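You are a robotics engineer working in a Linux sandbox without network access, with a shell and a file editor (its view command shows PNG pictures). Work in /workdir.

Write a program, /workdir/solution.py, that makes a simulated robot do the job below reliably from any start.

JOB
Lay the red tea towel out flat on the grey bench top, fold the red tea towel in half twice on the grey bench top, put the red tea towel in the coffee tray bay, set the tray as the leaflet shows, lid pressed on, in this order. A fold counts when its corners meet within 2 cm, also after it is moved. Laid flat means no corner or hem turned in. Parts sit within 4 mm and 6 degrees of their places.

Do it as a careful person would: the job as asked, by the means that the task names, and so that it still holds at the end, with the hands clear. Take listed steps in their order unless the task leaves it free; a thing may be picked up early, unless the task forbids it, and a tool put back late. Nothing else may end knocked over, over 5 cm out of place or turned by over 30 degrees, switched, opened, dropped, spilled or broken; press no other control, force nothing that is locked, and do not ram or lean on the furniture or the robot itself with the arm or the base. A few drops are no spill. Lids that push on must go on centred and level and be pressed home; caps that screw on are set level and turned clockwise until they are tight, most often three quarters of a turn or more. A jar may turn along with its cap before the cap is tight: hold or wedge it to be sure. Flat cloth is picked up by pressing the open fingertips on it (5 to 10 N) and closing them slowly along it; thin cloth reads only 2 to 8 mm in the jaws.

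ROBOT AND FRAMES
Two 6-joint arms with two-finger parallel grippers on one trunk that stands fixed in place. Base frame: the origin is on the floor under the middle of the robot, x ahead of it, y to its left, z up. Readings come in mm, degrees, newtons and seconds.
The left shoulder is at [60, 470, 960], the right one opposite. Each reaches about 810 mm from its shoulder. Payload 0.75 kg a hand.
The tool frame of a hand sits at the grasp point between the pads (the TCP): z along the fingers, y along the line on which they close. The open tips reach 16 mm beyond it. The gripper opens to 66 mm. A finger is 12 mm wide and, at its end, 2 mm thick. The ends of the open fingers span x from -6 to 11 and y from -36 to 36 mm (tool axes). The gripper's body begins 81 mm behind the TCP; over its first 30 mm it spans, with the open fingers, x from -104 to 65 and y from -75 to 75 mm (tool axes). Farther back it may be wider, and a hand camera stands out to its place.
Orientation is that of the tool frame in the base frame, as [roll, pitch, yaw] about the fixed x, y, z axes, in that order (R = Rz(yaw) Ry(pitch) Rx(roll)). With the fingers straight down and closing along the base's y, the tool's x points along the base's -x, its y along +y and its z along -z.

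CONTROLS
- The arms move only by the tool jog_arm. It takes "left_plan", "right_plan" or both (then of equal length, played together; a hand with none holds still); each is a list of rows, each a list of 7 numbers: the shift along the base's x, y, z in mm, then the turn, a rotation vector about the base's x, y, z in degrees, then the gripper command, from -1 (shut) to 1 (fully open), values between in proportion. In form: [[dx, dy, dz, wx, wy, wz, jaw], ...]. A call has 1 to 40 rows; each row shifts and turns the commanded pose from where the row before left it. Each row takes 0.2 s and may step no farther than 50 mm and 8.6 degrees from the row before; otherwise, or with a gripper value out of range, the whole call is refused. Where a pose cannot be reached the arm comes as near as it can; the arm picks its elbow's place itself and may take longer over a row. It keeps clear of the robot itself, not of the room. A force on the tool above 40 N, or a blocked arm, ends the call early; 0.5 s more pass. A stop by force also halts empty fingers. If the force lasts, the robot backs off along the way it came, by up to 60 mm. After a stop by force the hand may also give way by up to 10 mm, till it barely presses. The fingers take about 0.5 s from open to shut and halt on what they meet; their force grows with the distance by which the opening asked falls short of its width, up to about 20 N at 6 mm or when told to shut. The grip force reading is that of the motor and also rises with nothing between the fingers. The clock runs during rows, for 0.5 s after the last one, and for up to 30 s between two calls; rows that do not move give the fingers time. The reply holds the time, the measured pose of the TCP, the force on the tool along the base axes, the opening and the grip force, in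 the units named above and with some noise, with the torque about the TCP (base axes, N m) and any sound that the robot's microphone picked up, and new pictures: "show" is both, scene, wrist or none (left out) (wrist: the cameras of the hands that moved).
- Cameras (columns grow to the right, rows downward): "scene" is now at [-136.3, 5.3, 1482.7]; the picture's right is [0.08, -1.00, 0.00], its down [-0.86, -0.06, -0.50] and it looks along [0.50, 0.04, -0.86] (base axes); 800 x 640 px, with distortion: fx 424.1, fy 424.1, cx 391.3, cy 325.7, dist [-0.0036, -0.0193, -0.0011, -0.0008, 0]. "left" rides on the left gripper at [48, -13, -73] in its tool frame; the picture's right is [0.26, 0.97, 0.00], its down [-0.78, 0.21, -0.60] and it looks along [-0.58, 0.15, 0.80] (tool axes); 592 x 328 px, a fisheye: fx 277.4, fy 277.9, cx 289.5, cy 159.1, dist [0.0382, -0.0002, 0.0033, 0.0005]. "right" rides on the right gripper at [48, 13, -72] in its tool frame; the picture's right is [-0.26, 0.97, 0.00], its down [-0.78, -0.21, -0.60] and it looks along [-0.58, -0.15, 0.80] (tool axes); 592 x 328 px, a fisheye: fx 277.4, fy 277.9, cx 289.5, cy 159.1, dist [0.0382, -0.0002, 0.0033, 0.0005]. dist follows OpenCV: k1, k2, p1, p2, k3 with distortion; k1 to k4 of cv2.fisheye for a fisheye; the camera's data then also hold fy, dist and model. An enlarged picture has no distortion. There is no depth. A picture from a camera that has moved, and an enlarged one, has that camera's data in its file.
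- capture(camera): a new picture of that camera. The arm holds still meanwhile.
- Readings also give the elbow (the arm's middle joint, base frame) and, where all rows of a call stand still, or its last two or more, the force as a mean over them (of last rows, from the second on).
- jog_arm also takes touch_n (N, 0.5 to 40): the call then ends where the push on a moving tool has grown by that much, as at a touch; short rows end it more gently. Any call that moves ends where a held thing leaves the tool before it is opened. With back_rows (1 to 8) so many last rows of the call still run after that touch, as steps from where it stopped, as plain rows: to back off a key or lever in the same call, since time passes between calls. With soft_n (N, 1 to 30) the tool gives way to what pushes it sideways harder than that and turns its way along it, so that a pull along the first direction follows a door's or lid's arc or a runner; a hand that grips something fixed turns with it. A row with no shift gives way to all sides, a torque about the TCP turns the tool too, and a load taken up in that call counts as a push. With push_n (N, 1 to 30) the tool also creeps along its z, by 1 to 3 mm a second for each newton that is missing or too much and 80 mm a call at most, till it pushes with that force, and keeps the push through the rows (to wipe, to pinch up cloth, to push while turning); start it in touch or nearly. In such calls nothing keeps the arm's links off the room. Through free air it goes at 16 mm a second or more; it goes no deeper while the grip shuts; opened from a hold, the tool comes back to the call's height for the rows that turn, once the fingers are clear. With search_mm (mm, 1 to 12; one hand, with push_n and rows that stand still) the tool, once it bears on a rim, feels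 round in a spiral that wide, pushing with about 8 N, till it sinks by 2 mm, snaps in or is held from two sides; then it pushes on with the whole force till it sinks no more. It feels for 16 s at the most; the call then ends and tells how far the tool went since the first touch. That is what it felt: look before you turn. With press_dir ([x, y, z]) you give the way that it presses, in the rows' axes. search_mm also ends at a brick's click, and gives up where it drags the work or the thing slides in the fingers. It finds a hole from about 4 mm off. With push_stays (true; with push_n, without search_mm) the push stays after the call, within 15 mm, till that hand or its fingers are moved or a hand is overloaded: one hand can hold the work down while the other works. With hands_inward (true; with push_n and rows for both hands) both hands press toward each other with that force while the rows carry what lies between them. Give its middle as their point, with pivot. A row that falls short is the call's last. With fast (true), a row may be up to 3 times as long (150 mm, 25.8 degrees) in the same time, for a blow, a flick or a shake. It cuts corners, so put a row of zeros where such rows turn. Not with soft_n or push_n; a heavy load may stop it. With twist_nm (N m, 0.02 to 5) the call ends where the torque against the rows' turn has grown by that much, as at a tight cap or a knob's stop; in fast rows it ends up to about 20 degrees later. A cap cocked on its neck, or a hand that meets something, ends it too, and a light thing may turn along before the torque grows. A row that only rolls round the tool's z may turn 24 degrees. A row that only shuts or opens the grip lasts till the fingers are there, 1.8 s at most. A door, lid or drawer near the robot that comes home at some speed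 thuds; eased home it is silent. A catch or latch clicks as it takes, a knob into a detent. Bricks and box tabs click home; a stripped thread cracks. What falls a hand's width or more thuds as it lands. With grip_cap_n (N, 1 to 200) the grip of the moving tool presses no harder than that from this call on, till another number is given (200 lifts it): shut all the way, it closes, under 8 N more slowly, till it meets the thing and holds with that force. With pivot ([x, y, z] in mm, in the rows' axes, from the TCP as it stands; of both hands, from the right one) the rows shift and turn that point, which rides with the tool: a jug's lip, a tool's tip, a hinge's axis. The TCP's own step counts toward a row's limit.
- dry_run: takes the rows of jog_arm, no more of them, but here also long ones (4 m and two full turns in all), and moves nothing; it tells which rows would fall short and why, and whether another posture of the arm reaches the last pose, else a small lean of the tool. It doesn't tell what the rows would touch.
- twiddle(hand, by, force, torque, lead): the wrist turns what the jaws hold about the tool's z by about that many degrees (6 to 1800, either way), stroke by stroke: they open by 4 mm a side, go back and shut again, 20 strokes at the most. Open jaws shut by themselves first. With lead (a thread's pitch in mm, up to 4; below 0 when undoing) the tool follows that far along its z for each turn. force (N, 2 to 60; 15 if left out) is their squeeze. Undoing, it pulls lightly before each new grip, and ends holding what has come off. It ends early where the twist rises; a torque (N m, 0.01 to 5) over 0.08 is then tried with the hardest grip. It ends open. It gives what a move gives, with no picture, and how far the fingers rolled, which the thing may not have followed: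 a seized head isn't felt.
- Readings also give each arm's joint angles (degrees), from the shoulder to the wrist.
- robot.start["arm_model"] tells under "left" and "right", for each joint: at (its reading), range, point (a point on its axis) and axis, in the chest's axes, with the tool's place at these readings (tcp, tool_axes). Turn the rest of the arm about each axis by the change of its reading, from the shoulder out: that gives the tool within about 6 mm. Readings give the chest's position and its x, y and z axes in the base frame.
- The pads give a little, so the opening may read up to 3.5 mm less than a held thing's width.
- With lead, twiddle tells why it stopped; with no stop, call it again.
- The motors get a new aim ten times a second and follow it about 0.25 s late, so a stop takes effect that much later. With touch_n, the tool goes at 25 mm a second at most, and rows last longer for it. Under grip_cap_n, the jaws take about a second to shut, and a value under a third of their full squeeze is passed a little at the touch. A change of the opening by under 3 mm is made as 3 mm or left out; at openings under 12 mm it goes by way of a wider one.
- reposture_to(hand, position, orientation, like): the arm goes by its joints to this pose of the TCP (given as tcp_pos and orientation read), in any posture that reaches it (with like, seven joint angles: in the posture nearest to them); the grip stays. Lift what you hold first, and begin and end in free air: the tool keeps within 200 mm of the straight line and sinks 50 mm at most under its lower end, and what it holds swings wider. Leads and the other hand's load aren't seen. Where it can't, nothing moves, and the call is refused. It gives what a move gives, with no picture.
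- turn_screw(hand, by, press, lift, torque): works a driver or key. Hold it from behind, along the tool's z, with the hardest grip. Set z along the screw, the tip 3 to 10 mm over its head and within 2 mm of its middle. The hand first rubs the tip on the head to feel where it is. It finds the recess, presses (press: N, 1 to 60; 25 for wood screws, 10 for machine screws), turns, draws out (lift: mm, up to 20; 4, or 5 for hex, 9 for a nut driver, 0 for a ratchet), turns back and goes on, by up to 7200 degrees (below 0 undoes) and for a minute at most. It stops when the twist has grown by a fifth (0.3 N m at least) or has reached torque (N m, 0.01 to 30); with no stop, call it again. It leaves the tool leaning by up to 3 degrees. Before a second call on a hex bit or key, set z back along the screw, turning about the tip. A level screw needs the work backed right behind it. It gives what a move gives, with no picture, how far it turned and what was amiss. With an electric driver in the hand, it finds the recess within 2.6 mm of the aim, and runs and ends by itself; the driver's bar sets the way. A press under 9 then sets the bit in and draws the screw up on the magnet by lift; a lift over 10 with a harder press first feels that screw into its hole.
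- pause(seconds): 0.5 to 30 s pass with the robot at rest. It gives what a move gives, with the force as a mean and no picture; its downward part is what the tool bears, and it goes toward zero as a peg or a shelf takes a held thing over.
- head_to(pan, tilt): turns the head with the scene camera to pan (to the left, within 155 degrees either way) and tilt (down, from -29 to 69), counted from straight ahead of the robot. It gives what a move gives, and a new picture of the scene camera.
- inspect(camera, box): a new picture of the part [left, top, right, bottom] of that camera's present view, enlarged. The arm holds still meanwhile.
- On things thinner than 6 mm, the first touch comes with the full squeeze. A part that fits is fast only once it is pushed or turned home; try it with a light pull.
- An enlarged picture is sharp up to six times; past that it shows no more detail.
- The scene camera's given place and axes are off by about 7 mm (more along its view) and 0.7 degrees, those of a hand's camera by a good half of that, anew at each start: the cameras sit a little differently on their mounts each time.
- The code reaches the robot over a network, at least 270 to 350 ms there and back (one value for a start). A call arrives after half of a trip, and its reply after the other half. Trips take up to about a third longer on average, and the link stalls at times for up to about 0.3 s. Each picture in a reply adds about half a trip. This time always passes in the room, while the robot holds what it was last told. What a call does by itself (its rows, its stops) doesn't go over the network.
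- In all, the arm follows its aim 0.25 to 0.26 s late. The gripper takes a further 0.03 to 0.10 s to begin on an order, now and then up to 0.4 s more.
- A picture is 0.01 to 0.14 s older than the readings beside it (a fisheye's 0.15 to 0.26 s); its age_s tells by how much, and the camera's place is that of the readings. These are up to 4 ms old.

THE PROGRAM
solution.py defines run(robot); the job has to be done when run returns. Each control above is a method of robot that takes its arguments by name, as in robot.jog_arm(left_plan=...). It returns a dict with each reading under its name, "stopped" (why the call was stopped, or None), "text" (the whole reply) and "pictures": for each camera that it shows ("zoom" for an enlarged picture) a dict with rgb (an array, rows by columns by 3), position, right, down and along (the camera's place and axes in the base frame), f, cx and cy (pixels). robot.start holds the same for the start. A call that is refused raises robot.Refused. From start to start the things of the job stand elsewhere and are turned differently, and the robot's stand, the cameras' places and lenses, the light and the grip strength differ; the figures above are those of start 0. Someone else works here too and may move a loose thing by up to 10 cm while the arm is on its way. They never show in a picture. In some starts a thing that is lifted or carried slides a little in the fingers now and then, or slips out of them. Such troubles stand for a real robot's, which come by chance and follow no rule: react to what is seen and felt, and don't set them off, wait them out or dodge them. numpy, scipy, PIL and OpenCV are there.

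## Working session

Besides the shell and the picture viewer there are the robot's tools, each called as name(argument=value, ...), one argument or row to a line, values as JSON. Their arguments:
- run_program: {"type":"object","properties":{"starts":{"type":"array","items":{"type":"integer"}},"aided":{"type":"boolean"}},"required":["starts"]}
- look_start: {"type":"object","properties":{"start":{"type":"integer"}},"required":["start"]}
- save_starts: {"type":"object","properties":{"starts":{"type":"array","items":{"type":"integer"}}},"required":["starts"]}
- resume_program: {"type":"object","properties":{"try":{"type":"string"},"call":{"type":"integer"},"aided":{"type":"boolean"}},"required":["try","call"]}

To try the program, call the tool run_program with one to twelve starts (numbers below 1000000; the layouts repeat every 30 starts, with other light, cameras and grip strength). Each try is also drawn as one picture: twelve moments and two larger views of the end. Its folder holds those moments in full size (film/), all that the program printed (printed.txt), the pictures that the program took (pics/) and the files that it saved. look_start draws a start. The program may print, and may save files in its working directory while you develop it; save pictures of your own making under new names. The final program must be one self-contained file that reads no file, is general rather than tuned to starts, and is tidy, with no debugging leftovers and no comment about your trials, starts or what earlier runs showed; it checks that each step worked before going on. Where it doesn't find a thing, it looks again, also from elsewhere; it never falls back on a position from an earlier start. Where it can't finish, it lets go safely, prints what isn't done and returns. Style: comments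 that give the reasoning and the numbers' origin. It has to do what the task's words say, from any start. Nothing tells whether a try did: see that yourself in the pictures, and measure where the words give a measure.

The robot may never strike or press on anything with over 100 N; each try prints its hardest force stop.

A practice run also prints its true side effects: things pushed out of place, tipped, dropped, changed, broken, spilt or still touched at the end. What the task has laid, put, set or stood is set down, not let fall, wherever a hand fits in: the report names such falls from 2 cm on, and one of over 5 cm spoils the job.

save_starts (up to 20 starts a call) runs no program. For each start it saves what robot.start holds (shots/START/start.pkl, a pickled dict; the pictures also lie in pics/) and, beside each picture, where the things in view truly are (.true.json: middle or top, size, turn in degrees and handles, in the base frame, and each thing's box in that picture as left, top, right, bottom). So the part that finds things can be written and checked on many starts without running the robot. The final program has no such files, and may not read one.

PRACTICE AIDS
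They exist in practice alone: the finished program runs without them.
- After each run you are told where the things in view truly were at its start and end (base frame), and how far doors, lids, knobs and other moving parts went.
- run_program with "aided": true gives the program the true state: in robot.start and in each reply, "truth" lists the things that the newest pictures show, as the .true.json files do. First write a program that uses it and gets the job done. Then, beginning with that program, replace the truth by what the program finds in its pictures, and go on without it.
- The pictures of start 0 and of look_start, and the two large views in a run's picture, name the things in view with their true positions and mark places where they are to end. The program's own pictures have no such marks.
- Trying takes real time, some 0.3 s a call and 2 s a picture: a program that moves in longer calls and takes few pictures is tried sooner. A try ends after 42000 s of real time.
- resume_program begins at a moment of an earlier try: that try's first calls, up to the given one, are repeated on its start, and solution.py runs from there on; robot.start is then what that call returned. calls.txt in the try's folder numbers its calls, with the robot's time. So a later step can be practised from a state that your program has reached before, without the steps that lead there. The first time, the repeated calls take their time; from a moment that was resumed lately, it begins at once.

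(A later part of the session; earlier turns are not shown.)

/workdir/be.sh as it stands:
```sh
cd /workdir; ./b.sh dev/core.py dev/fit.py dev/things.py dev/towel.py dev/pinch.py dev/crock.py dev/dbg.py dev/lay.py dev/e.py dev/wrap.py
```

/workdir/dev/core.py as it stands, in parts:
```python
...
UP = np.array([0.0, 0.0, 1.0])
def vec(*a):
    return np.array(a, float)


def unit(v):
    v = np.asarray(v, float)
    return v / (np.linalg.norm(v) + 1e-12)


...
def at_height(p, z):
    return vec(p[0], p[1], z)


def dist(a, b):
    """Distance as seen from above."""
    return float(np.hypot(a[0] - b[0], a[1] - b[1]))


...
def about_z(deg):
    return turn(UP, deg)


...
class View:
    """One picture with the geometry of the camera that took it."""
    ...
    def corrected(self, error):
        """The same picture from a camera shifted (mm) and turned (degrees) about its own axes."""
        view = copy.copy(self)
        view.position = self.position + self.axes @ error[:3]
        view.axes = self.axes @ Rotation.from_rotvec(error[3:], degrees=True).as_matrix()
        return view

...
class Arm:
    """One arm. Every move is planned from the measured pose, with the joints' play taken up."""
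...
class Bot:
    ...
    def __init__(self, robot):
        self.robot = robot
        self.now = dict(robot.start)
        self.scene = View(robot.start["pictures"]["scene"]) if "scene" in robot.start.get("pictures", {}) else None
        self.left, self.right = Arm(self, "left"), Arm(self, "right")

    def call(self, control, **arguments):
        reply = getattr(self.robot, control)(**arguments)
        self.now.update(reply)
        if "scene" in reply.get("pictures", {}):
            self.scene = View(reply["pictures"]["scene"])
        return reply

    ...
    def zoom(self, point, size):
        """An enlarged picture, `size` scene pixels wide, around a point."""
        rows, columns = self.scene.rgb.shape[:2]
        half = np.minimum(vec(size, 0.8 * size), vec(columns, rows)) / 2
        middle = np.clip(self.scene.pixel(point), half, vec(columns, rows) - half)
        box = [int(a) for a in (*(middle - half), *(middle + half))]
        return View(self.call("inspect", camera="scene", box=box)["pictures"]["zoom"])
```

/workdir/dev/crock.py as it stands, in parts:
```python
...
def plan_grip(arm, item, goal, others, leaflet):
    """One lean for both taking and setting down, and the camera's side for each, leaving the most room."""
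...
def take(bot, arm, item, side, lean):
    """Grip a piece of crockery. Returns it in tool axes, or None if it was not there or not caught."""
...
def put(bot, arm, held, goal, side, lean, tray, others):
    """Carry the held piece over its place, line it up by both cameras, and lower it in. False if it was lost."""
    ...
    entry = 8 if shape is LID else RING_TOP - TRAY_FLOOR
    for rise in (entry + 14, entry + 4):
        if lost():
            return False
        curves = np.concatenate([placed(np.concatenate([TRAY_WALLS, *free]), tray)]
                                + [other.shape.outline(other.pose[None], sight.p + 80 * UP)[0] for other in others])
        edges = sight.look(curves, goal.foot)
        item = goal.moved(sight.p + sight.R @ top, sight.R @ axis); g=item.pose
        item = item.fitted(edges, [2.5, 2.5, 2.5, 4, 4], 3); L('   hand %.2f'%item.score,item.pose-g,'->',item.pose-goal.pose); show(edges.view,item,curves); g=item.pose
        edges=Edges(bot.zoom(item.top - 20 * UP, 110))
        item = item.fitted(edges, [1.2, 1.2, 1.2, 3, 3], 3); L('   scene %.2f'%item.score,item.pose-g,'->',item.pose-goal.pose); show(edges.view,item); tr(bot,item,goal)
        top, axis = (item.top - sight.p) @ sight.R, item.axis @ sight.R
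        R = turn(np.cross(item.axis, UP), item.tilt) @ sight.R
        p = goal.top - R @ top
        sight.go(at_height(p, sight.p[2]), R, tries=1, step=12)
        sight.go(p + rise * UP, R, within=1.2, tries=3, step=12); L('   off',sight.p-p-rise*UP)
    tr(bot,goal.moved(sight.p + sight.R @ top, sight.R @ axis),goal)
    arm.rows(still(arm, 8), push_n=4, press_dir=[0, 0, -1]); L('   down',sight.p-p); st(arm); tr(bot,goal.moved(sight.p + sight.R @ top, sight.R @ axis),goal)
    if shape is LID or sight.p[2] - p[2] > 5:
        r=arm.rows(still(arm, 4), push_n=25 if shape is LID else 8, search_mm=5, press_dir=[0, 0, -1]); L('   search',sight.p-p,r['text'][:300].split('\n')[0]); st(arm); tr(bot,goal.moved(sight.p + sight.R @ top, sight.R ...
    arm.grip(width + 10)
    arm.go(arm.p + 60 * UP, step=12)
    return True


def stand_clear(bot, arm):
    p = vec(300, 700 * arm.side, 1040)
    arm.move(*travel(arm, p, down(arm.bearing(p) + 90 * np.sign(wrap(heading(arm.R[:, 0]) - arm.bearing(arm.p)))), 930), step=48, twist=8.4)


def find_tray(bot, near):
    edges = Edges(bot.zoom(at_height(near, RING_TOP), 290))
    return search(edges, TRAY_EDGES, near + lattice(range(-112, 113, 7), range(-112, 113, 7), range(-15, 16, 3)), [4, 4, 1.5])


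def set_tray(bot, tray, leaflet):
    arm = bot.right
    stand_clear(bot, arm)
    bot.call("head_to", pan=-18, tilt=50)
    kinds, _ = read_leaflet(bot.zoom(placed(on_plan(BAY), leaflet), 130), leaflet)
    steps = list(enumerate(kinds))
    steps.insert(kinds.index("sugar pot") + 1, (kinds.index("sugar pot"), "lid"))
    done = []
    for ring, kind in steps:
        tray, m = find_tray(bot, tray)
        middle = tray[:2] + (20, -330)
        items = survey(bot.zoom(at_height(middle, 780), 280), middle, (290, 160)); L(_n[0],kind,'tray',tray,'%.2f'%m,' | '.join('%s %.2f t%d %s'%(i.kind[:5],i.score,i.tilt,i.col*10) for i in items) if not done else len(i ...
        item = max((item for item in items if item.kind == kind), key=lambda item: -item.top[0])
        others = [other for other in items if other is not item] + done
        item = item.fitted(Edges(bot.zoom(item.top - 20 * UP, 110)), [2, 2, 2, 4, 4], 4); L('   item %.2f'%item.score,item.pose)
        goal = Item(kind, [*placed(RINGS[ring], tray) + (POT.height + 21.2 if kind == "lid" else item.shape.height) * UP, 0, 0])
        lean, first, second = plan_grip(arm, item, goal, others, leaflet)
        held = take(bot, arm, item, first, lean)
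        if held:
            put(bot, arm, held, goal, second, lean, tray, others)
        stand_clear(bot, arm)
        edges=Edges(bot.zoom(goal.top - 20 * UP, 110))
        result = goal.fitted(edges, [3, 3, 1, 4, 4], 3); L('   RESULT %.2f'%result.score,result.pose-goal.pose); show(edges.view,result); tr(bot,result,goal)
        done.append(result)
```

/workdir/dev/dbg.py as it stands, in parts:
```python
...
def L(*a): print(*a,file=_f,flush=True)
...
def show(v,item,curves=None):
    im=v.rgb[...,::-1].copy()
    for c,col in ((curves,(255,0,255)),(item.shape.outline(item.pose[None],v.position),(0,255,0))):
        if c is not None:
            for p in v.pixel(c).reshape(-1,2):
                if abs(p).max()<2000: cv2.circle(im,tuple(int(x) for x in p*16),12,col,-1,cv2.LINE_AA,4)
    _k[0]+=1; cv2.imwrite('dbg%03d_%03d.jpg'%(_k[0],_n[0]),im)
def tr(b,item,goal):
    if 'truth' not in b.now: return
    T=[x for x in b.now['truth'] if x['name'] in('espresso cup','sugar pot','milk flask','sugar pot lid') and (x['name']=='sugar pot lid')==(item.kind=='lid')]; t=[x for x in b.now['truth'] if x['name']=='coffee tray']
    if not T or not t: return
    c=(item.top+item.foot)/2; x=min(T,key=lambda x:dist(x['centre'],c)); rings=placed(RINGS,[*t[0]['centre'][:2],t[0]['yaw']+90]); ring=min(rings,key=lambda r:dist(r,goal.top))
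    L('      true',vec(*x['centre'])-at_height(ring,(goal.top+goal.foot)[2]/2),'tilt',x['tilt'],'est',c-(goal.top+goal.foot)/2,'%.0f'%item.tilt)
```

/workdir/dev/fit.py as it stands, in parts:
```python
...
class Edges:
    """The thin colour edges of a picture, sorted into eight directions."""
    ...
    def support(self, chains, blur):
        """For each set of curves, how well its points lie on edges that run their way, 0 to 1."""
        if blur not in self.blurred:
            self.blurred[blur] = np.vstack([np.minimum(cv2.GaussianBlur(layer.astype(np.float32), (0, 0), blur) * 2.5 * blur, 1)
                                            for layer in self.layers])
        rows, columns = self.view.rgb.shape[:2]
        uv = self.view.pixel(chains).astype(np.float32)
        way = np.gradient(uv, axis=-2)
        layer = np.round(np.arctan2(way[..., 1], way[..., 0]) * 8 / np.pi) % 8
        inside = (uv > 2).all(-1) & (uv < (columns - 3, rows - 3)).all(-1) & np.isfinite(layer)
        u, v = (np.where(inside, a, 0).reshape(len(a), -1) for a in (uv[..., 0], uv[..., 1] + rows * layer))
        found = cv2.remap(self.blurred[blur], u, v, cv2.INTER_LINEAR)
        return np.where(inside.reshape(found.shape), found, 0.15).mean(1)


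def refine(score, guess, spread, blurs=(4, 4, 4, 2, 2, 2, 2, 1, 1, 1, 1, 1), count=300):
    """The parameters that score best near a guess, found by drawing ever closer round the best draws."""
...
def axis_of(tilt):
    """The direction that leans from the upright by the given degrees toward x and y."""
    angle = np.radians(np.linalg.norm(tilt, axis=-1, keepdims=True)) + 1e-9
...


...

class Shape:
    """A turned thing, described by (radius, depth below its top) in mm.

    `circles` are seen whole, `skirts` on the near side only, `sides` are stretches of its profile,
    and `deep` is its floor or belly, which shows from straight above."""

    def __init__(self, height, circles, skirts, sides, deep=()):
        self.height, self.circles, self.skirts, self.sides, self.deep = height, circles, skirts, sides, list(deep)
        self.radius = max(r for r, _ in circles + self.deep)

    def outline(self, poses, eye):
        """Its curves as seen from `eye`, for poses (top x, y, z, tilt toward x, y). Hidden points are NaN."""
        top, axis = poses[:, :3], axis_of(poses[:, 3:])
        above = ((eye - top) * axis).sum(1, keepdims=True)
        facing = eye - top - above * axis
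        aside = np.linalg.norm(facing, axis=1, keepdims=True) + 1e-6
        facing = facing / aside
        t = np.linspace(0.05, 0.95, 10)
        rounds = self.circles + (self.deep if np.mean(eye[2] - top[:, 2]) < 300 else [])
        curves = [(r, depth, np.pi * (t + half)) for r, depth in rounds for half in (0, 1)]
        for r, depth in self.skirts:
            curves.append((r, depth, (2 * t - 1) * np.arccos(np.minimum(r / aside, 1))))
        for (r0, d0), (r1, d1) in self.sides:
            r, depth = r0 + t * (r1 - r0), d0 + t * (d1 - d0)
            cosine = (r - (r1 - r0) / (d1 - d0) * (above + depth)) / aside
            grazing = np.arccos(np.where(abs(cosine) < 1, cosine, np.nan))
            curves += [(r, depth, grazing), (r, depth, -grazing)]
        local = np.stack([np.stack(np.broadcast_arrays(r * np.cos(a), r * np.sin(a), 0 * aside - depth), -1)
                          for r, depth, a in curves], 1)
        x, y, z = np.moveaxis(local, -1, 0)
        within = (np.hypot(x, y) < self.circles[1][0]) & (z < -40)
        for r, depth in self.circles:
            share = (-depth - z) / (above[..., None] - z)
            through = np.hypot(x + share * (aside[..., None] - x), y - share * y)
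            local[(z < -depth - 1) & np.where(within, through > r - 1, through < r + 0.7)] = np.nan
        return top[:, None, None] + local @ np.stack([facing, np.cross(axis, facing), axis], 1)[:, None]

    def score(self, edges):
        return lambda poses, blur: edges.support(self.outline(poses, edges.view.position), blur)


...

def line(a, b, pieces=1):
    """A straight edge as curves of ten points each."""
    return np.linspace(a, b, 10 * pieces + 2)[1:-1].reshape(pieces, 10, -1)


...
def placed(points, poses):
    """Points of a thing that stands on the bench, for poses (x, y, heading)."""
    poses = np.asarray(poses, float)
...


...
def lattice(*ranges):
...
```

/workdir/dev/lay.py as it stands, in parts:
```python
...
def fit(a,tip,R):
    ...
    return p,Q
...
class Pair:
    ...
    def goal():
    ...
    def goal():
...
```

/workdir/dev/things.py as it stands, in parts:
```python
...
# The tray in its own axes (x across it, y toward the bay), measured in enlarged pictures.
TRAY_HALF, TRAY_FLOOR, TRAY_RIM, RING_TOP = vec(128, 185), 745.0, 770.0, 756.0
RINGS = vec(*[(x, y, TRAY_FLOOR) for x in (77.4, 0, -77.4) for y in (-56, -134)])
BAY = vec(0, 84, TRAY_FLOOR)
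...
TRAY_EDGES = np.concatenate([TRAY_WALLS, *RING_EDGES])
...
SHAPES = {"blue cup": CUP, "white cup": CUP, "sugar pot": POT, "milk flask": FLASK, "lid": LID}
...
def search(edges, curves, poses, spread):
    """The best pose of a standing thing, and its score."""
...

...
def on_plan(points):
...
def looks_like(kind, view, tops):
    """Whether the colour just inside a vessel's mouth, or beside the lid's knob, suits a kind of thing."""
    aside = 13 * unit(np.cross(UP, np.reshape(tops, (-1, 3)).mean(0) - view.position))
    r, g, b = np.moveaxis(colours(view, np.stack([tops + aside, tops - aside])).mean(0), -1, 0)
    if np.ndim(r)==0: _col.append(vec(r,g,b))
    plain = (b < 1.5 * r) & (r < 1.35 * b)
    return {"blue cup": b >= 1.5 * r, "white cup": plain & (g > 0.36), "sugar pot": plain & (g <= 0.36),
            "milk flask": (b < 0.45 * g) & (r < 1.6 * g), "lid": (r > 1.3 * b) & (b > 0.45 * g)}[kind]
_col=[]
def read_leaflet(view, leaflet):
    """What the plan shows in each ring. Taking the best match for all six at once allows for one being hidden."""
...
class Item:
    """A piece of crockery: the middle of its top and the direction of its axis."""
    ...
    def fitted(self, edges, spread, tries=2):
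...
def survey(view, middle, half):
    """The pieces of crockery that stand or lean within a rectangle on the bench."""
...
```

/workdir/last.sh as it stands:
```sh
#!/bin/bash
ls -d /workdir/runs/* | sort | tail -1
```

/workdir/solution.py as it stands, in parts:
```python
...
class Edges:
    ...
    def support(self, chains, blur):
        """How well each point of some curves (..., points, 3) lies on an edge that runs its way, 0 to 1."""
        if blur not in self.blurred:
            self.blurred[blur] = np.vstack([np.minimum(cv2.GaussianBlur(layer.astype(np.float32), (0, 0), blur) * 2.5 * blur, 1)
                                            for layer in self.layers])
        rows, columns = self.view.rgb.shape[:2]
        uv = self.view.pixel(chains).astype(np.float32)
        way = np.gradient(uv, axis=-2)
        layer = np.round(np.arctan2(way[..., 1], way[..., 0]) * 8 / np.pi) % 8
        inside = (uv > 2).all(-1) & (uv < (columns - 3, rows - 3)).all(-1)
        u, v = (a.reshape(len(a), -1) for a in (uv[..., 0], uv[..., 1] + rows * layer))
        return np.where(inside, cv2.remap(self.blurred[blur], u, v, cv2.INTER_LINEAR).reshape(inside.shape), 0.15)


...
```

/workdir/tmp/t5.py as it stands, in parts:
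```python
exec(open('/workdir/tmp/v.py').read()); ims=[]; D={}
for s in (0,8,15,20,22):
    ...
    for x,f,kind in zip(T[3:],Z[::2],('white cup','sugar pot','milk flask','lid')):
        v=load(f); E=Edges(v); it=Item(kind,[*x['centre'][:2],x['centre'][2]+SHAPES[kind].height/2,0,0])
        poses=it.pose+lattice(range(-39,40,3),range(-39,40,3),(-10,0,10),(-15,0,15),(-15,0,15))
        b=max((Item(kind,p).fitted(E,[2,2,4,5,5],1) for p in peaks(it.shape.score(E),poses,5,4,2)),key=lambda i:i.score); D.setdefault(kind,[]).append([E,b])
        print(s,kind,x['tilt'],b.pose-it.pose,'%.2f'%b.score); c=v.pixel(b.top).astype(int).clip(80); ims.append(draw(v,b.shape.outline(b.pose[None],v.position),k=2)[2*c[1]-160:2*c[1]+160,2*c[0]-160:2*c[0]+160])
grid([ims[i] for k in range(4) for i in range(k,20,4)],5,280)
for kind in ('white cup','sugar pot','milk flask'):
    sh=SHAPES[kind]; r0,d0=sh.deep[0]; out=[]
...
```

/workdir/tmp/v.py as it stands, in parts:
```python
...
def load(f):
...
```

View /workdir/tmp/m.png

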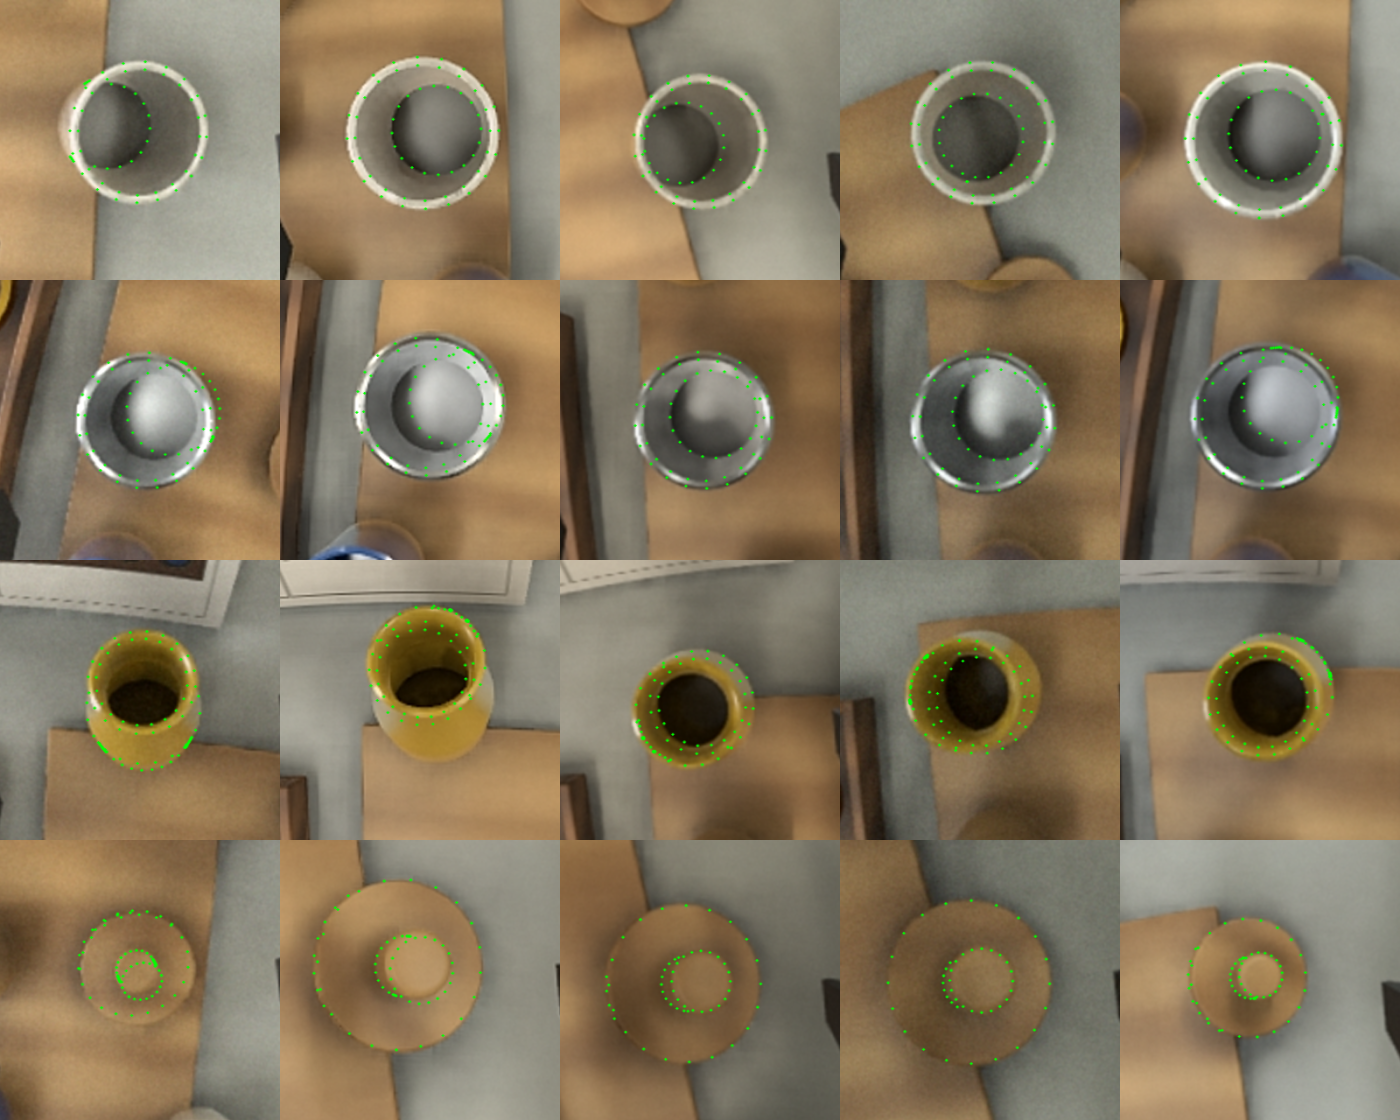

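```bash
cd /workdir; python3 - <<'E'
s=open('dev/fit.py').read()
i=s.index('class Shape'); j=s.index('def line(')
s=s[:i]+'''class Shape:
    """A turned thing, described by (radius, depth below its top) in mm.

    From the side, `circles` show whole, `skirts` by their near half and `sides`, stretches of the profile,
    where the line of sight grazes them. From close above, the circles and the `deep` ones are all that shows."""

    def __init__(self, height, circles, skirts, sides, deep=()):
        self.height, self.circles, self.skirts, self.sides, self.deep = height, circles, skirts, sides, list(deep)
        self.radius = max(r for r, _ in circles + self.deep)

    def outline(self, poses, eye):
        """Its curves as seen from `eye`, for poses (top x, y, z, tilt toward x, y)."""
        top, axis = poses[:, :3], axis_of(poses[:, 3:])
        above = ((eye - top) * axis).sum(1, keepdims=True)
        facing = eye - top - above * axis
        aside = np.linalg.norm(facing, axis=1, keepdims=True) + 1e-6
        facing = facing / aside
        t = np.linspace(0.05, 0.95, 10)
        if eye[2] < 1200:
            curves = [(r, depth, 2 * np.pi * (t + k) / 3) for r, depth in self.circles + self.deep for k in range(3)]
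        else:
            curves = [(r, depth, np.pi * (t + k)) for r, depth in self.circles for k in range(2)]
            curves += [(r, depth, (2 * t - 1) * np.arccos(np.minimum(r / aside, 0.9))) for r, depth in self.skirts]
            for (r0, d0), (r1, d1) in self.sides:
                r, depth = r0 + t * (r1 - r0), d0 + t * (d1 - d0)
                grazing = np.arccos(np.clip((r - (r1 - r0) / (d1 - d0) * (above + depth)) / aside, -1, 1))
                curves += [(r, depth, grazing), (r, depth, -grazing)]
        local = np.stack([np.stack(np.broadcast_arrays(r * np.cos(a), r * np.sin(a), 0 * aside - depth), -1)
                          for r, depth, a in curves], 1)
        return top[:, None, None] + local @ np.stack([facing, np.cross(axis, facing), axis], 1)[:, None]

    def score(self, edges):
        return lambda poses, blur: edges.support(self.outline(poses, edges.view.position), blur)


# Profiles measured in enlarged pictures.
CUP = Shape(58, [(26.9, 0.5), (23.9, 0.4)], [(23.7, 57.5)], [((26.9, 1), (23.6, 55))], [(20.5, 54)])
POT = Shape(62, [(25.3, 0.4), (22.5, 0.4)], [(23.9, 61)], [((25.3, 1), (24.3, 59))], [(21.3, 58)])
FLASK = Shape(75, [(18.9, 0.5), (16, 0.3)], [(23.1, 73.8)], [((16.6, 16), (24.3, 39)), ((24.3, 39), (23.6, 72))],
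              [(13.5, 17), (24.3, 39)])
LID = Shape(29, [(9.1, 0.3), (26, 16)], [(26.3, 21.2), (9.1, 15), (23.3, 27.8)], [((9.1, 2), (9.1, 15))])


'''+s[j:]
s=s.replace(" & np.isfinite(layer)","").replace("u, v = (np.where(inside, a, 0).reshape(len(a), -1) for a in","u, v = (a.reshape(len(a), -1) for a in")
open('dev/fit.py','w').write(s)
s=open('dev/things.py').read()
s=s.replace("aside = 13 * unit(","aside = SHAPES[kind].circles[0][0] / 2 * unit(").replace("or beside the lid's knob","or on the lid's knob")
open('dev/things.py','w').write(s)
s=open('tmp/t5.py').read()
s=s.replace("it=Item(kind,[*x['centre'][:2],x['centre'][2]+SHAPES[kind].height/2,0,0])","tl=x['tilt']*(vec(1,0) if kind=='milk flask' else vec(0,-1)); it=Item(kind,[*(x['centre']+axis_of(tl)*SHAPES[kind].height/2),*tl])").replace(",(-15,0,15),(-15,0,15))",",[0],[0])").replace("[2,2,4,5,5]","[2,2,4,3,3]")
s=s[:s.index("for kind in ('white cup','sugar pot','milk flask'):")]+'''for kind in D:
    sh=SHAPES[kind]
    for lst in (sh.circles,sh.deep):
        for k in range(len(lst)):
            if lst is sh.circles and k==(1 if kind=='lid' else 0): continue
            r0,d0=lst[k]; out=[]
            for r in r0+np.arange(-1.5,1.6,.5):
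                lst[k]=(r,d0); out.append(np.mean([b.fitted(E,[1,1,1,1,1],1).score for E,b in D[kind]]))
            print(kind,r0,np.array(out)*100); lst[k]=(r0,d0)
'''
open('tmp/t5.py','w').write(s)
E
python3 tmp/t5.py
```

```text
0 white cup 19 [ 2.7  4.5 -3.3  0.3 -0.9] 0.65
0 sugar pot 0 [ 2.1  4.1 -4.2  0.4 -2.3] 0.57
0 milk flask 16 [ 1.3  4.  -4.4  1.1 -1.6] 0.43
0 lid 0 [ 3.3  4.3 -2.7  0.6 -2.3] 0.39
8 white cup 0 [ 6.6 -3.2 10.1 -0.1 -0.9] 0.75
8 sugar pot 0 [ 6.5 -1.9  5.7  0.4 -0.7] 0.59
8 milk flask 16 [ 6.4 -3.2 11.3  1.8 -0.3] 0.46
8 lid 19 [ 4.1 -3.1  7.4 -2.2  1.5] 0.51
15 white cup 16 [-4.1  2.2 -4.3 -0.4  0.3] 0.66
15 sugar pot 0 [-3.3  0.9 -5.9  0.6 -0.5] 0.53
15 milk flask 0 [-2.6  0.  -9.1  0.4 -0.8] 0.47
15 lid 20 [-4.   1.8 -3.7 -0.7 -0.2] 0.43
20 white cup 16 [5.9 0.2 4.  0.2 3.1] 0.72
20 sugar pot 0 [ 5.1  2.9 -0.1 -1.   2.8] 0.54
20 milk flask 0 [ 4.8  2.7 -4.5 -2.4  3.4] 0.42
20 lid 20 [5.2 7.3 4.  1.7 5.1] 0.39
22 white cup 0 [ 1.5  2.2  9.8  0.5 -1.7] 0.71
22 sugar pot 0 [-0.4  1.3  5.   0.1 -2.1] 0.54
22 milk flask 0 [-0.   2.4  1.2 -2.2 -0. ] 0.48
22 lid 17 [1.4 2.5 7.9 1.5 0.2] 0.55
white cup 23.9 [53.3 62.1 69.1 69.7 63.1 54.1 51.1]
white cup 20.5 [59.9 61.  65.5 69.8 70.5 67.6 62.9]
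sugar pot 22.5 [41.3 45.9 51.1 55.1 54.5 51.1 50.7]
sugar pot 21.3 [47.9 51.2 54.7 55.  53.1 50.4 49.2]
milk flask 16 [45.  45.5 45.4 45.1 44.1 43.  43.7]
milk flask 13.5 [36.2 38.1 42.1 45.1 45.  41.3 36.3]
milk flask 24.3 [40.9 42.5 44.2 44.9 44.9 44.  42.5]
lid 9.1 [31.1 39.9 46.5 45.5 39.6 32.5 29.4]
```

View /workdir/tmp/m.png

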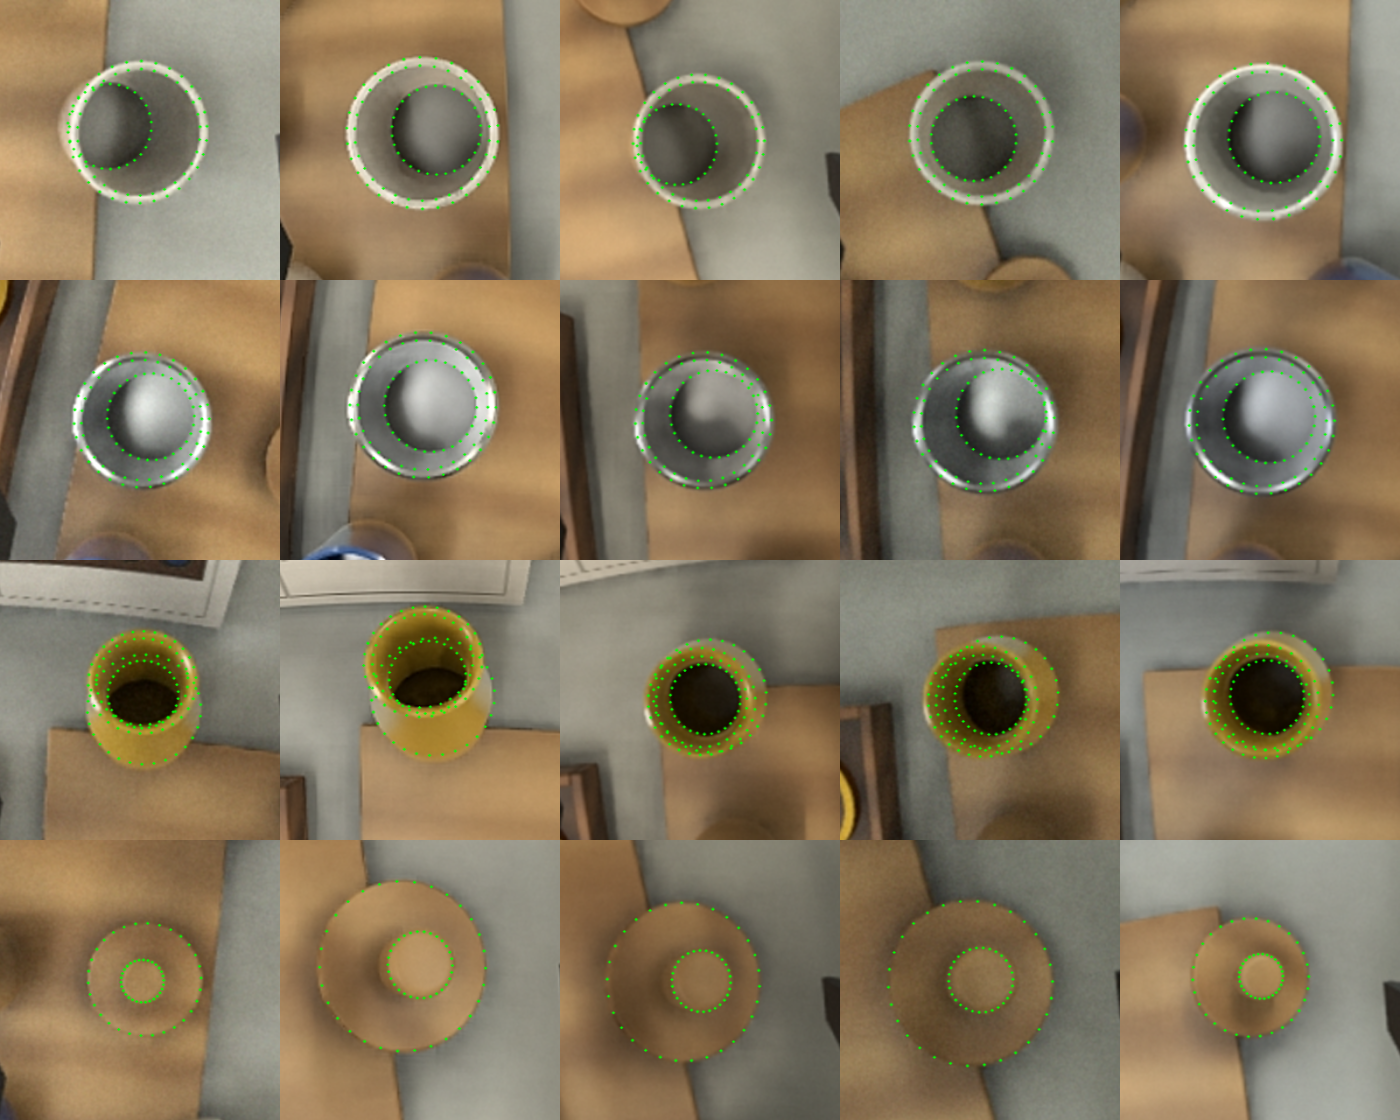

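```bash
cd /workdir; python3 - <<'E'
s=open('dev/fit.py').read()
s=s.replace("[(20.5, 54)]","[(20.7, 54)]").replace("[(9.1, 0.3), (26, 16)]","[(8.8, 0.3), (26, 16)]").replace("[(18.9, 0.5), (16, 0.3)]","[(18.6, 0.5), (15.7, 0.3)]")
open('dev/fit.py','w').write(s)
s=open('dev/things.py').read().replace("vec(128, 185), 745.0,","vec(128, 185), 745.5,"); open('dev/things.py','w').write(s)
s=open('dev/core.py').read()
s=s.replace('''        self.left, self.right = Arm(self, "left"), Arm(self, "right")
''','''        self.scene_error = np.zeros(6)
        self.left, self.right = Arm(self, "left"), Arm(self, "right")
''').replace('''View(reply["pictures"]["scene"])''','''View(reply["pictures"]["scene"]).corrected(self.scene_error)''').replace('''box=box)["pictures"]["zoom"])''','''box=box)["pictures"]["zoom"]).corrected(self.scene_error)''')
open('dev/core.py','w').write(s)
s=open('dev/crock.py').read()
i=s.index('def find_tray')
s=s[:i]+'''def find_tray(bot, near):
    edges = Edges(bot.zoom(at_height(near, RING_TOP), 290))
    return search(edges, TRAY_EDGES, near + lattice(range(-112, 113, 7), range(-112, 113, 7), range(-12, 13, 3)), [4, 4, 1.5])


def calibrate_scene(bot, tray):
    """Put the scene camera right along its view, where its error is largest, by the tray's known size."""
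    edges = Edges(bot.zoom(at_height(tray, RING_TOP), 260))
    ray = unit(at_height(tray, RING_TOP) - edges.view.position)
    def score(poses, blur):
        return edges.support(placed(TRAY_EDGES, poses[:, :3]) - poses[:, 3, None, None, None] * ray, blur)
    pose, m = max((refine(score, [*tray, 0], [5, 5, 1, 12]) for _ in range(3)), key=lambda r: r[1])
    bot.scene_error[:3] += pose[3] * ray @ edges.view.axes; L('scene',pose,'%.2f'%m)
    return pose[:3]


def place_of(kind, ring, tray):
    """A piece as it is to stand in a ring; the lid's plug goes 7.8 mm into the pot."""
    height = SHAPES[kind].height + (POT.height - 7.8) * (kind == "lid")
    return Item(kind, [*placed(RINGS[ring] + height * UP, tray), 0, 0])


def in_place(bot, goal):
    edges = Edges(bot.zoom(goal.top - 20 * UP, 110))
    found = goal.fitted(edges, [3, 3, 1, 4, 4], 3); L('   RESULT %.2f'%found.score,found.pose-goal.pose); tr(bot,found,goal); show(edges.view,found)
    return found.score > 0.33 and dist(found.top, goal.top) < 3.6 and found.tilt < 5 and looks_like(goal.kind, edges.view, found.top)


def set_tray(bot, tray, leaflet):
    arm = bot.right
    stand_clear(bot, arm)
    bot.call("head_to", pan=-18, tilt=50)
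    tray = calibrate_scene(bot, find_tray(bot, tray)[0])
    kinds, _ = read_leaflet(bot.zoom(placed(on_plan(BAY), leaflet), 130), leaflet)
    steps = [(kind, ring) for ring, kind in enumerate(kinds)]
    steps.insert(kinds.index("sugar pot") + 1, ("lid", kinds.index("sugar pot")))
    for count, (kind, ring) in enumerate(steps):
        for attempt in range(4):
            done = [place_of(*step, tray) for step in steps[:count]]
            middle = tray[:2] + (20, -250)
            items = survey(bot.zoom(at_height(middle, 780), 300), middle, (290, 250)); L(_n[0],kind,'=====',tray,' | '.join('%s %.2f t%d %s'%(i.kind[:5],i.score,i.tilt,i.col*10) for i in items) if not done else len(items))
            items = [item for item in items if all(dist(item.top, other.top) > 20 for other in done) or item.kind == kind == "lid"]
            item = min((item for item in items if item.kind == kind), key=lambda item: dist(item.top, place_of(kind, ring, tray).top), default=None)
            if item is None:
                L('not found'); continue
            loose = [other for other in items if other is not item]
            item = item.fitted(Edges(bot.zoom(item.top - 20 * UP, 110)), [2, 2, 2, 4, 4], 4); L('   item %.2f'%item.score,item.pose)
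            lean, first, second = plan_grip(arm, item, place_of(kind, ring, tray), loose + done, leaflet)
            held = take(bot, arm, item, first, lean)
            if held:
                if not put(bot, arm, held, place_of(kind, ring, tray), second, lean, tray, loose + done): L('LOST'); L([x for x in bot.now.get('truth',[]) if x['name'][:5] in ('espre','sugar','milk ')])
            stand_clear(bot, arm)
            tray, m = find_tray(bot, tray)
            if in_place(bot, place_of(kind, ring, tray)):
                break
        else:
            L('FAILED'); return
    L('ALL DONE')
'''
s=s.replace("item.fitted(edges, [2.5, 2.5, 2.5, 4, 4], 3)","item.fitted(edges, [2.5, 2.5, 2.5, 3, 3], 3)").replace("sight.p[2] - p[2] > 5","sight.p[2] - p[2] > 6")
open('dev/crock.py','w').write(s)
E
./be.sh
```

```text
built
```

run_program(
  starts=[8],
  aided=true,
)

```text
start 8: the program ran to its end; ended at 100 s after 41 calls; force stops 0; side effects: none; picture: runs/069_start8/film.png
truly, at the start (base frame, mm): red tea towel middle [406.0, 372.0, 760.0], its own corners [[417.0, 431.0, 741.0], [490.0, 313.0, 759.0], [400.0, 327.0, 794.0], [354.0, 485.0, 741.0]], 26% lying open; grey bench top top [625.0, 60.0, 740.0], turned -90.0 degrees; coffee tray bay top [445.0, 33.0, 745.0], turned -90.0 degrees; espresso cup middle [315.0, -298.0, 777.0], turned -90.0 degrees; espresso cup middle [402.0, -279.0, 777.0], turned -177.0 degrees; espresso cup middle [311.0, -395.0, 777.0], turned -123.0 degrees; espresso cup middle [399.0, -382.0, 777.0], turned -90.0 degrees; sugar pot middle [483.0, -298.0, 779.0], turned -90.0 degrees; milk flask middle [616.0, -301.0, 782.0], turned -84.0 degrees; sugar pot lid middle [546.0, -425.0, 760.0],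 turned -144.0 degrees; coffee tray middle [445.0, -50.0, 755.0], turned -90.0 degrees; crockery board middle [435.0, -340.0, 744.0], turned -90.0 degrees
truly, at the end (base frame, mm): red tea towel middle [406.0, 372.0, 760.0], its own corners [[417.0, 431.0, 741.0], [490.0, 313.0, 759.0], [400.0, 327.0, 794.0], [354.0, 485.0, 741.0]], 26% lying open; grey bench top top [625.0, 60.0, 740.0], turned -90.0 degrees; coffee tray bay top [445.0, 34.0, 745.0], turned -90.0 degrees; espresso cup middle [315.0, -298.0, 777.0], turned -90.0 degrees; espresso cup middle [402.0, -279.0, 777.0], turned -177.0 degrees; espresso cup middle [311.0, -395.0, 777.0], turned -123.0 degrees; espresso cup middle [399.0, -382.0, 777.0], turned -90.0 degrees; sugar pot middle [519.0, -107.0, 781.0], turned -66.0 degrees; milk flask middle [616.0, -301.0, 782.0], turned -84.0 degrees; sugar pot lid middle [546.0, -425.0, 760.0], turned -144.0 degrees
```

```bash
cd /workdir; d=$(./last.sh); cut -c1-200 $d/log.txt | head -40; python3 tmp/mont.py tmp/m.png 4 470 $d/dbg*.jpg
```

```text
tray [463.7 -52.3  -0.1] 0.612829327583313 leaflet [ 693.9 -137.5   -1.8] 0.4026868939399719
scene [465.1 -54.2  -0.3  13.1] 0.72
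   plan cost [2.6 1.7 0.9 1.4 0.8 0.4]
8 sugar pot ===== [465.1 -54.2  -0.3] white 0.77 t1 [6.1 5.9 5.5] | blue  0.66 t1 [0.6 1.3 2.8] | white 0.61 t1 [5.8 5.5 5.2] | sugar 0.57 t1 [2.8 2.9 3.2] | blue  0.55 t2 [0.6 1.3 2.7] | lid 0.51 t15
   item 0.61 [ 503.1 -303.9  808.9   -0.8    0.6]
   plan [17.6 20.  40.5 56.7]
   first 0.57 [-19.1   8.5   4.    0.9  -1.7] [-1.8  2.3  7.7 -0.  -0.3  0.8]
   second 0.56 [-0.2 -2.5 -0.1  0.1  0.2]
   at grip [-0.1 -1.5  0.1]
20 gripped 40.2 r p [ 480.6 -304.3  802.3] F [0.9 1.1 4.4] w 48.8 31.9
   sight [0.24, 0.24, 0.21] [20.1 -4.5 -1.2] [-0.7 -0.3  4.4]
   hand 0.54 [ 2.   1.9  0.7 -0.3 -1.6] -> [21.2 -2.3 79.3 -0.9 -1. ]
   scene 0.29 [-0.   0.7 -0.7 -0.7  0.6] -> [21.1 -1.6 78.6 -1.6 -0.4]
      true [21.6 -1.  77.5] tilt 2 est [22.  -1.4 78.6] 2
   off [-0.6  0.5 -0.2]
   sight [0.2, 0.21, 0.2] [19.2 -3.6 -0.6] [-0.7 -0.5  4.7]
   hand 0.55 [-0.1 -0.6  0.5  0.9 -0.5] -> [-1.6  0.8 25.4  0.8 -0.3]
   scene 0.26 [-2.  -1.8 -2.2 -0.8  0.4] -> [-3.6 -1.  23.2 -0.   0.1]
      true [-2.4 -1.  20.5] tilt 1 est [-3.6 -1.1 23.2] 0
   off [ 0.6 -0.4  0.6]
      true [ 2.6  1.  15.5] tilt 1 est [ 0.6 -0.4 15.1] 0
   down [ 3.5  2.2 10. ]
32  63.1 r p [ 525.2 -107.8  809.9] F [-3.8 -1.4  5.9] w 48.4 31.2
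      true [ 5.6  4.  10.5] tilt 0 est [ 3.8  2.5 10.1] 1
   search [ 0.7 -2.2  8.4] clock: 80.1
33  80.1 r p [ 522.4 -112.2  808.3] F [-1.6  2.1  9.5] w 48.4 31.0
      true [ 3.6  0.  10.5] tilt 3 est [ 1.4 -1.4  8.6] 3
   RESULT 0.60 [ -5.5  -5.7   0.6 -13.2  -5.8]
39 sugar pot ===== [465.1 -54.1  -0.3] white 0.75 t1 [6.1 5.9 5.5] | white 0.61 t1 [5.8 5.5 5.2] | blue  0.59 t1 [0.6 1.3 2.8] | blue  0.54 t2 [0.6 1.3 2.7] | lid 0.50 t15 [10.6  8.6  6.3]
not found
40 sugar pot ===== [465.1 -54.1  -0.3] white 0.75 t1 [6.1 5.9 5.5] | white 0.61 t1 [5.7 5.5 5.2] | blue  0.58 t1 [0.6 1.4 2.8] | blue  0.55 t2 [0.6 1.3 2.7] | lid 0.51 t15 [10.6  8.6  6.3]
not found
41 sugar pot ===== [465.1 -54.1  -0.3] white 0.77 t1 [6.1 5.8 5.5] | white 0.62 t1 [5.7 5.5 5.2] | blue  0.59 t1 [0.6 1.3 2.7] | blue  0.55 t2 [0.6 1.3 2.7] | lid 0.50 t15 [10.6  8.6  6.3]
not found
FAILED
```

View /workdir/tmp/m.png

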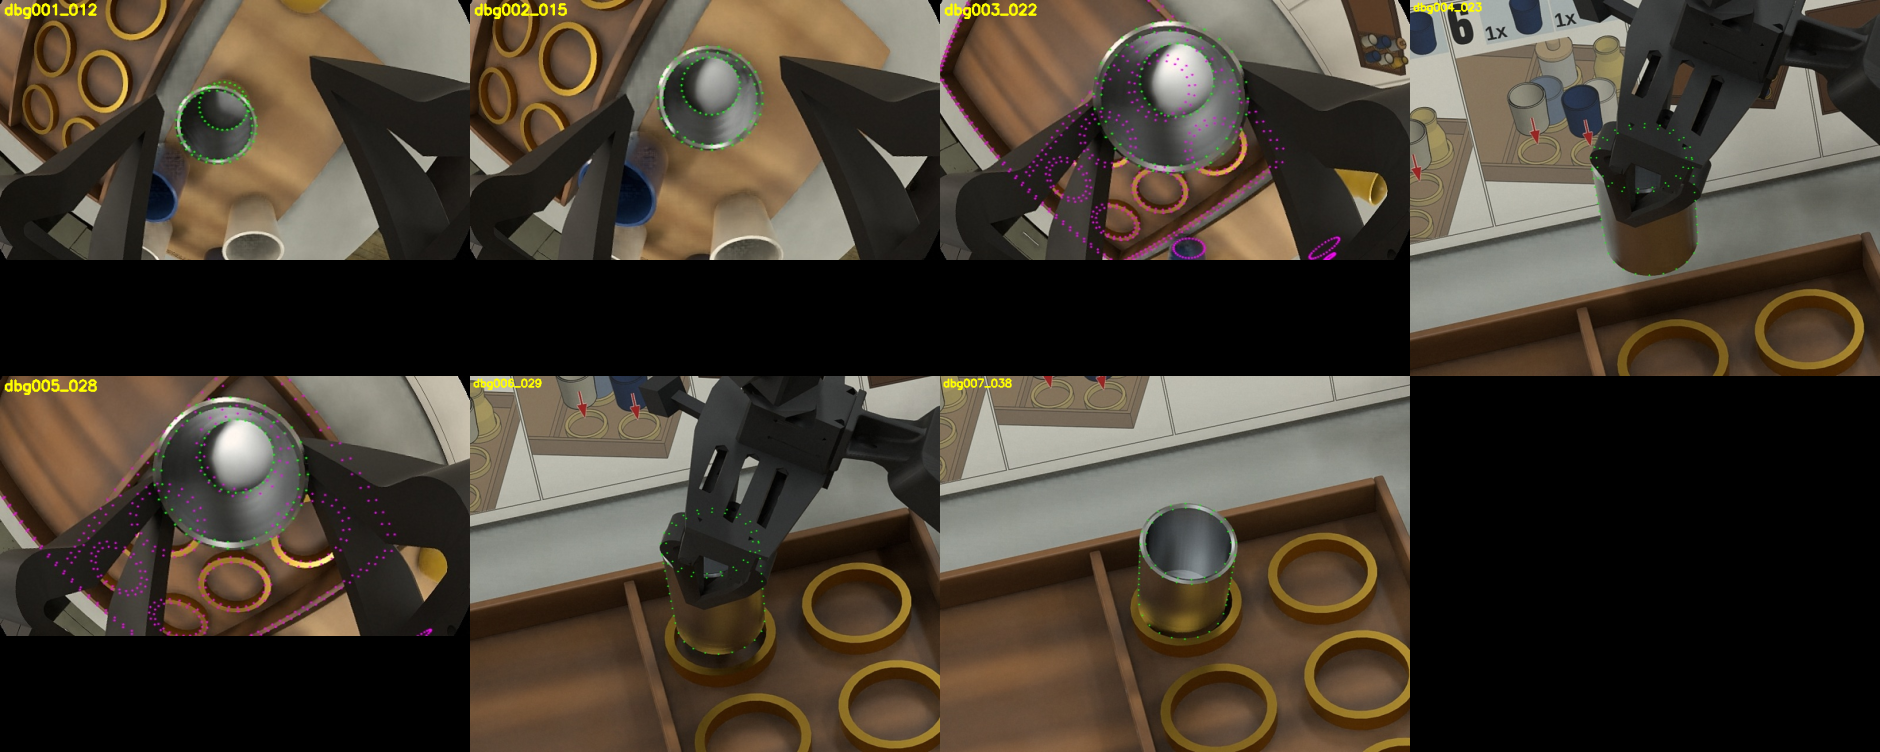

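```bash
cd /workdir; cat > tmp/t6.py <<'E'
exec(open('/workdir/tmp/v.py').read())
Z=sorted(glob.glob('/workdir/runs/069_start8/pics/*zoom.png')); v=load(Z[-1]).corrected(vec(0,0,13,0,0,0)); E=Edges(v)
for k,p in (('milk flask',[645,-305,818,17,0]),('sugar pot',[537,-117,808,-13,-6]),('white cup',[537,-117,804,-13,-6])):
    i=Item(k,p).fitted(E,[6,6,3,4,4],4); print(k,i.pose,'%.2f'%i.score,looks_like(k,v,i.top),_col[-1]*10)
H=sorted(glob.glob('/workdir/runs/069_start8/pics/*right.png')); tray=vec(465.1,-54.2,-0.3); curves=placed(TRAY_EDGES,tray); centre=placed(RINGS[0],tray)
for f in H[-2:]:
    v=load(f); v.position=v.position+[20,-4,0]; v.axes=about_z(4.5)@v.axes; E=Edges(v)
    def score(e,blur):
        spin=Rotation.from_rotvec(e[:,3:],degrees=True).as_matrix(); return E.support((curves-centre)@spin.swapaxes(1,2)[:,None]+centre+e[:,None,None,:3],blur)
    for _ in range(4):
        t=time.time(); e,m=refine(score,np.zeros(6),.4*vec(12,12,8,3,3,3),(8,8,4,4,4,4,2,2,2,2,1,1,1,1)); e2,m2=refine(score,e,vec(1,1,1.5,.5,.5,.5),(2,2,1,1,1,1,1,1,1,1),200); print(e,'%.3f'%m,e2,'%.3f'%m2,'%.1f'%(time.time()-t))
E
python3 tmp/t6.py
```

```text
milk flask [ 647.6 -309.5  818.5   17.6   -1.1] 0.45 False [8.7 7.1 3.5]
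sugar pot [ 534.7 -117.8  809.1   -9.5   -8.7] 0.60 False [3.9 4.  4.3]
white cup [ 542.5 -118.8  802.2   -9.4   -7.5] 0.55 True [3.7 3.8 4.1]
[ 5.1 -0.   4.1 -0.2  0.9  0.3] 0.244 [4.9 0.3 5.7 0.7 1.2 0.5] 0.309 0.7
[ 4.5 -0.6  3.2  0.5  1.3  0.2] 0.255 [ 4.6 -0.5  4.7  0.8  1.4  0.3] 0.305 0.6
[ 5.6  1.5  5.2 -0.   1.3  0.5] 0.258 [5.4 1.1 6.5 0.5 1.1 0.6] 0.309 0.5
[ 2.4 -0.4  3.5  1.   0.5  0.8] 0.248 [ 3.8 -0.2  5.4  1.   0.8  0.6] 0.304 0.6
[ 3.9 -1.7  3.2  0.4  1.3  0.6] 0.229 [ 4.4 -1.3  3.8  0.3  1.3  0.6] 0.240 0.6
[ 2.5 -1.5  0.6  0.   1.9  0.9] 0.211 [ 3.6 -1.5  1.7 -0.2  1.9  0.9] 0.228 0.6
[ 3.7 -0.5  3.9  0.2  1.1  0.8] 0.226 [ 5.6 -0.   5.6  0.2  1.1  0.6] 0.264 0.6
[ 3.5 -2.9 -0.2 -2.1 -1.4  0.7] 0.178 [ 3.4 -2.5 -0.  -2.1 -1.1  1.2] 0.199 0.6
```

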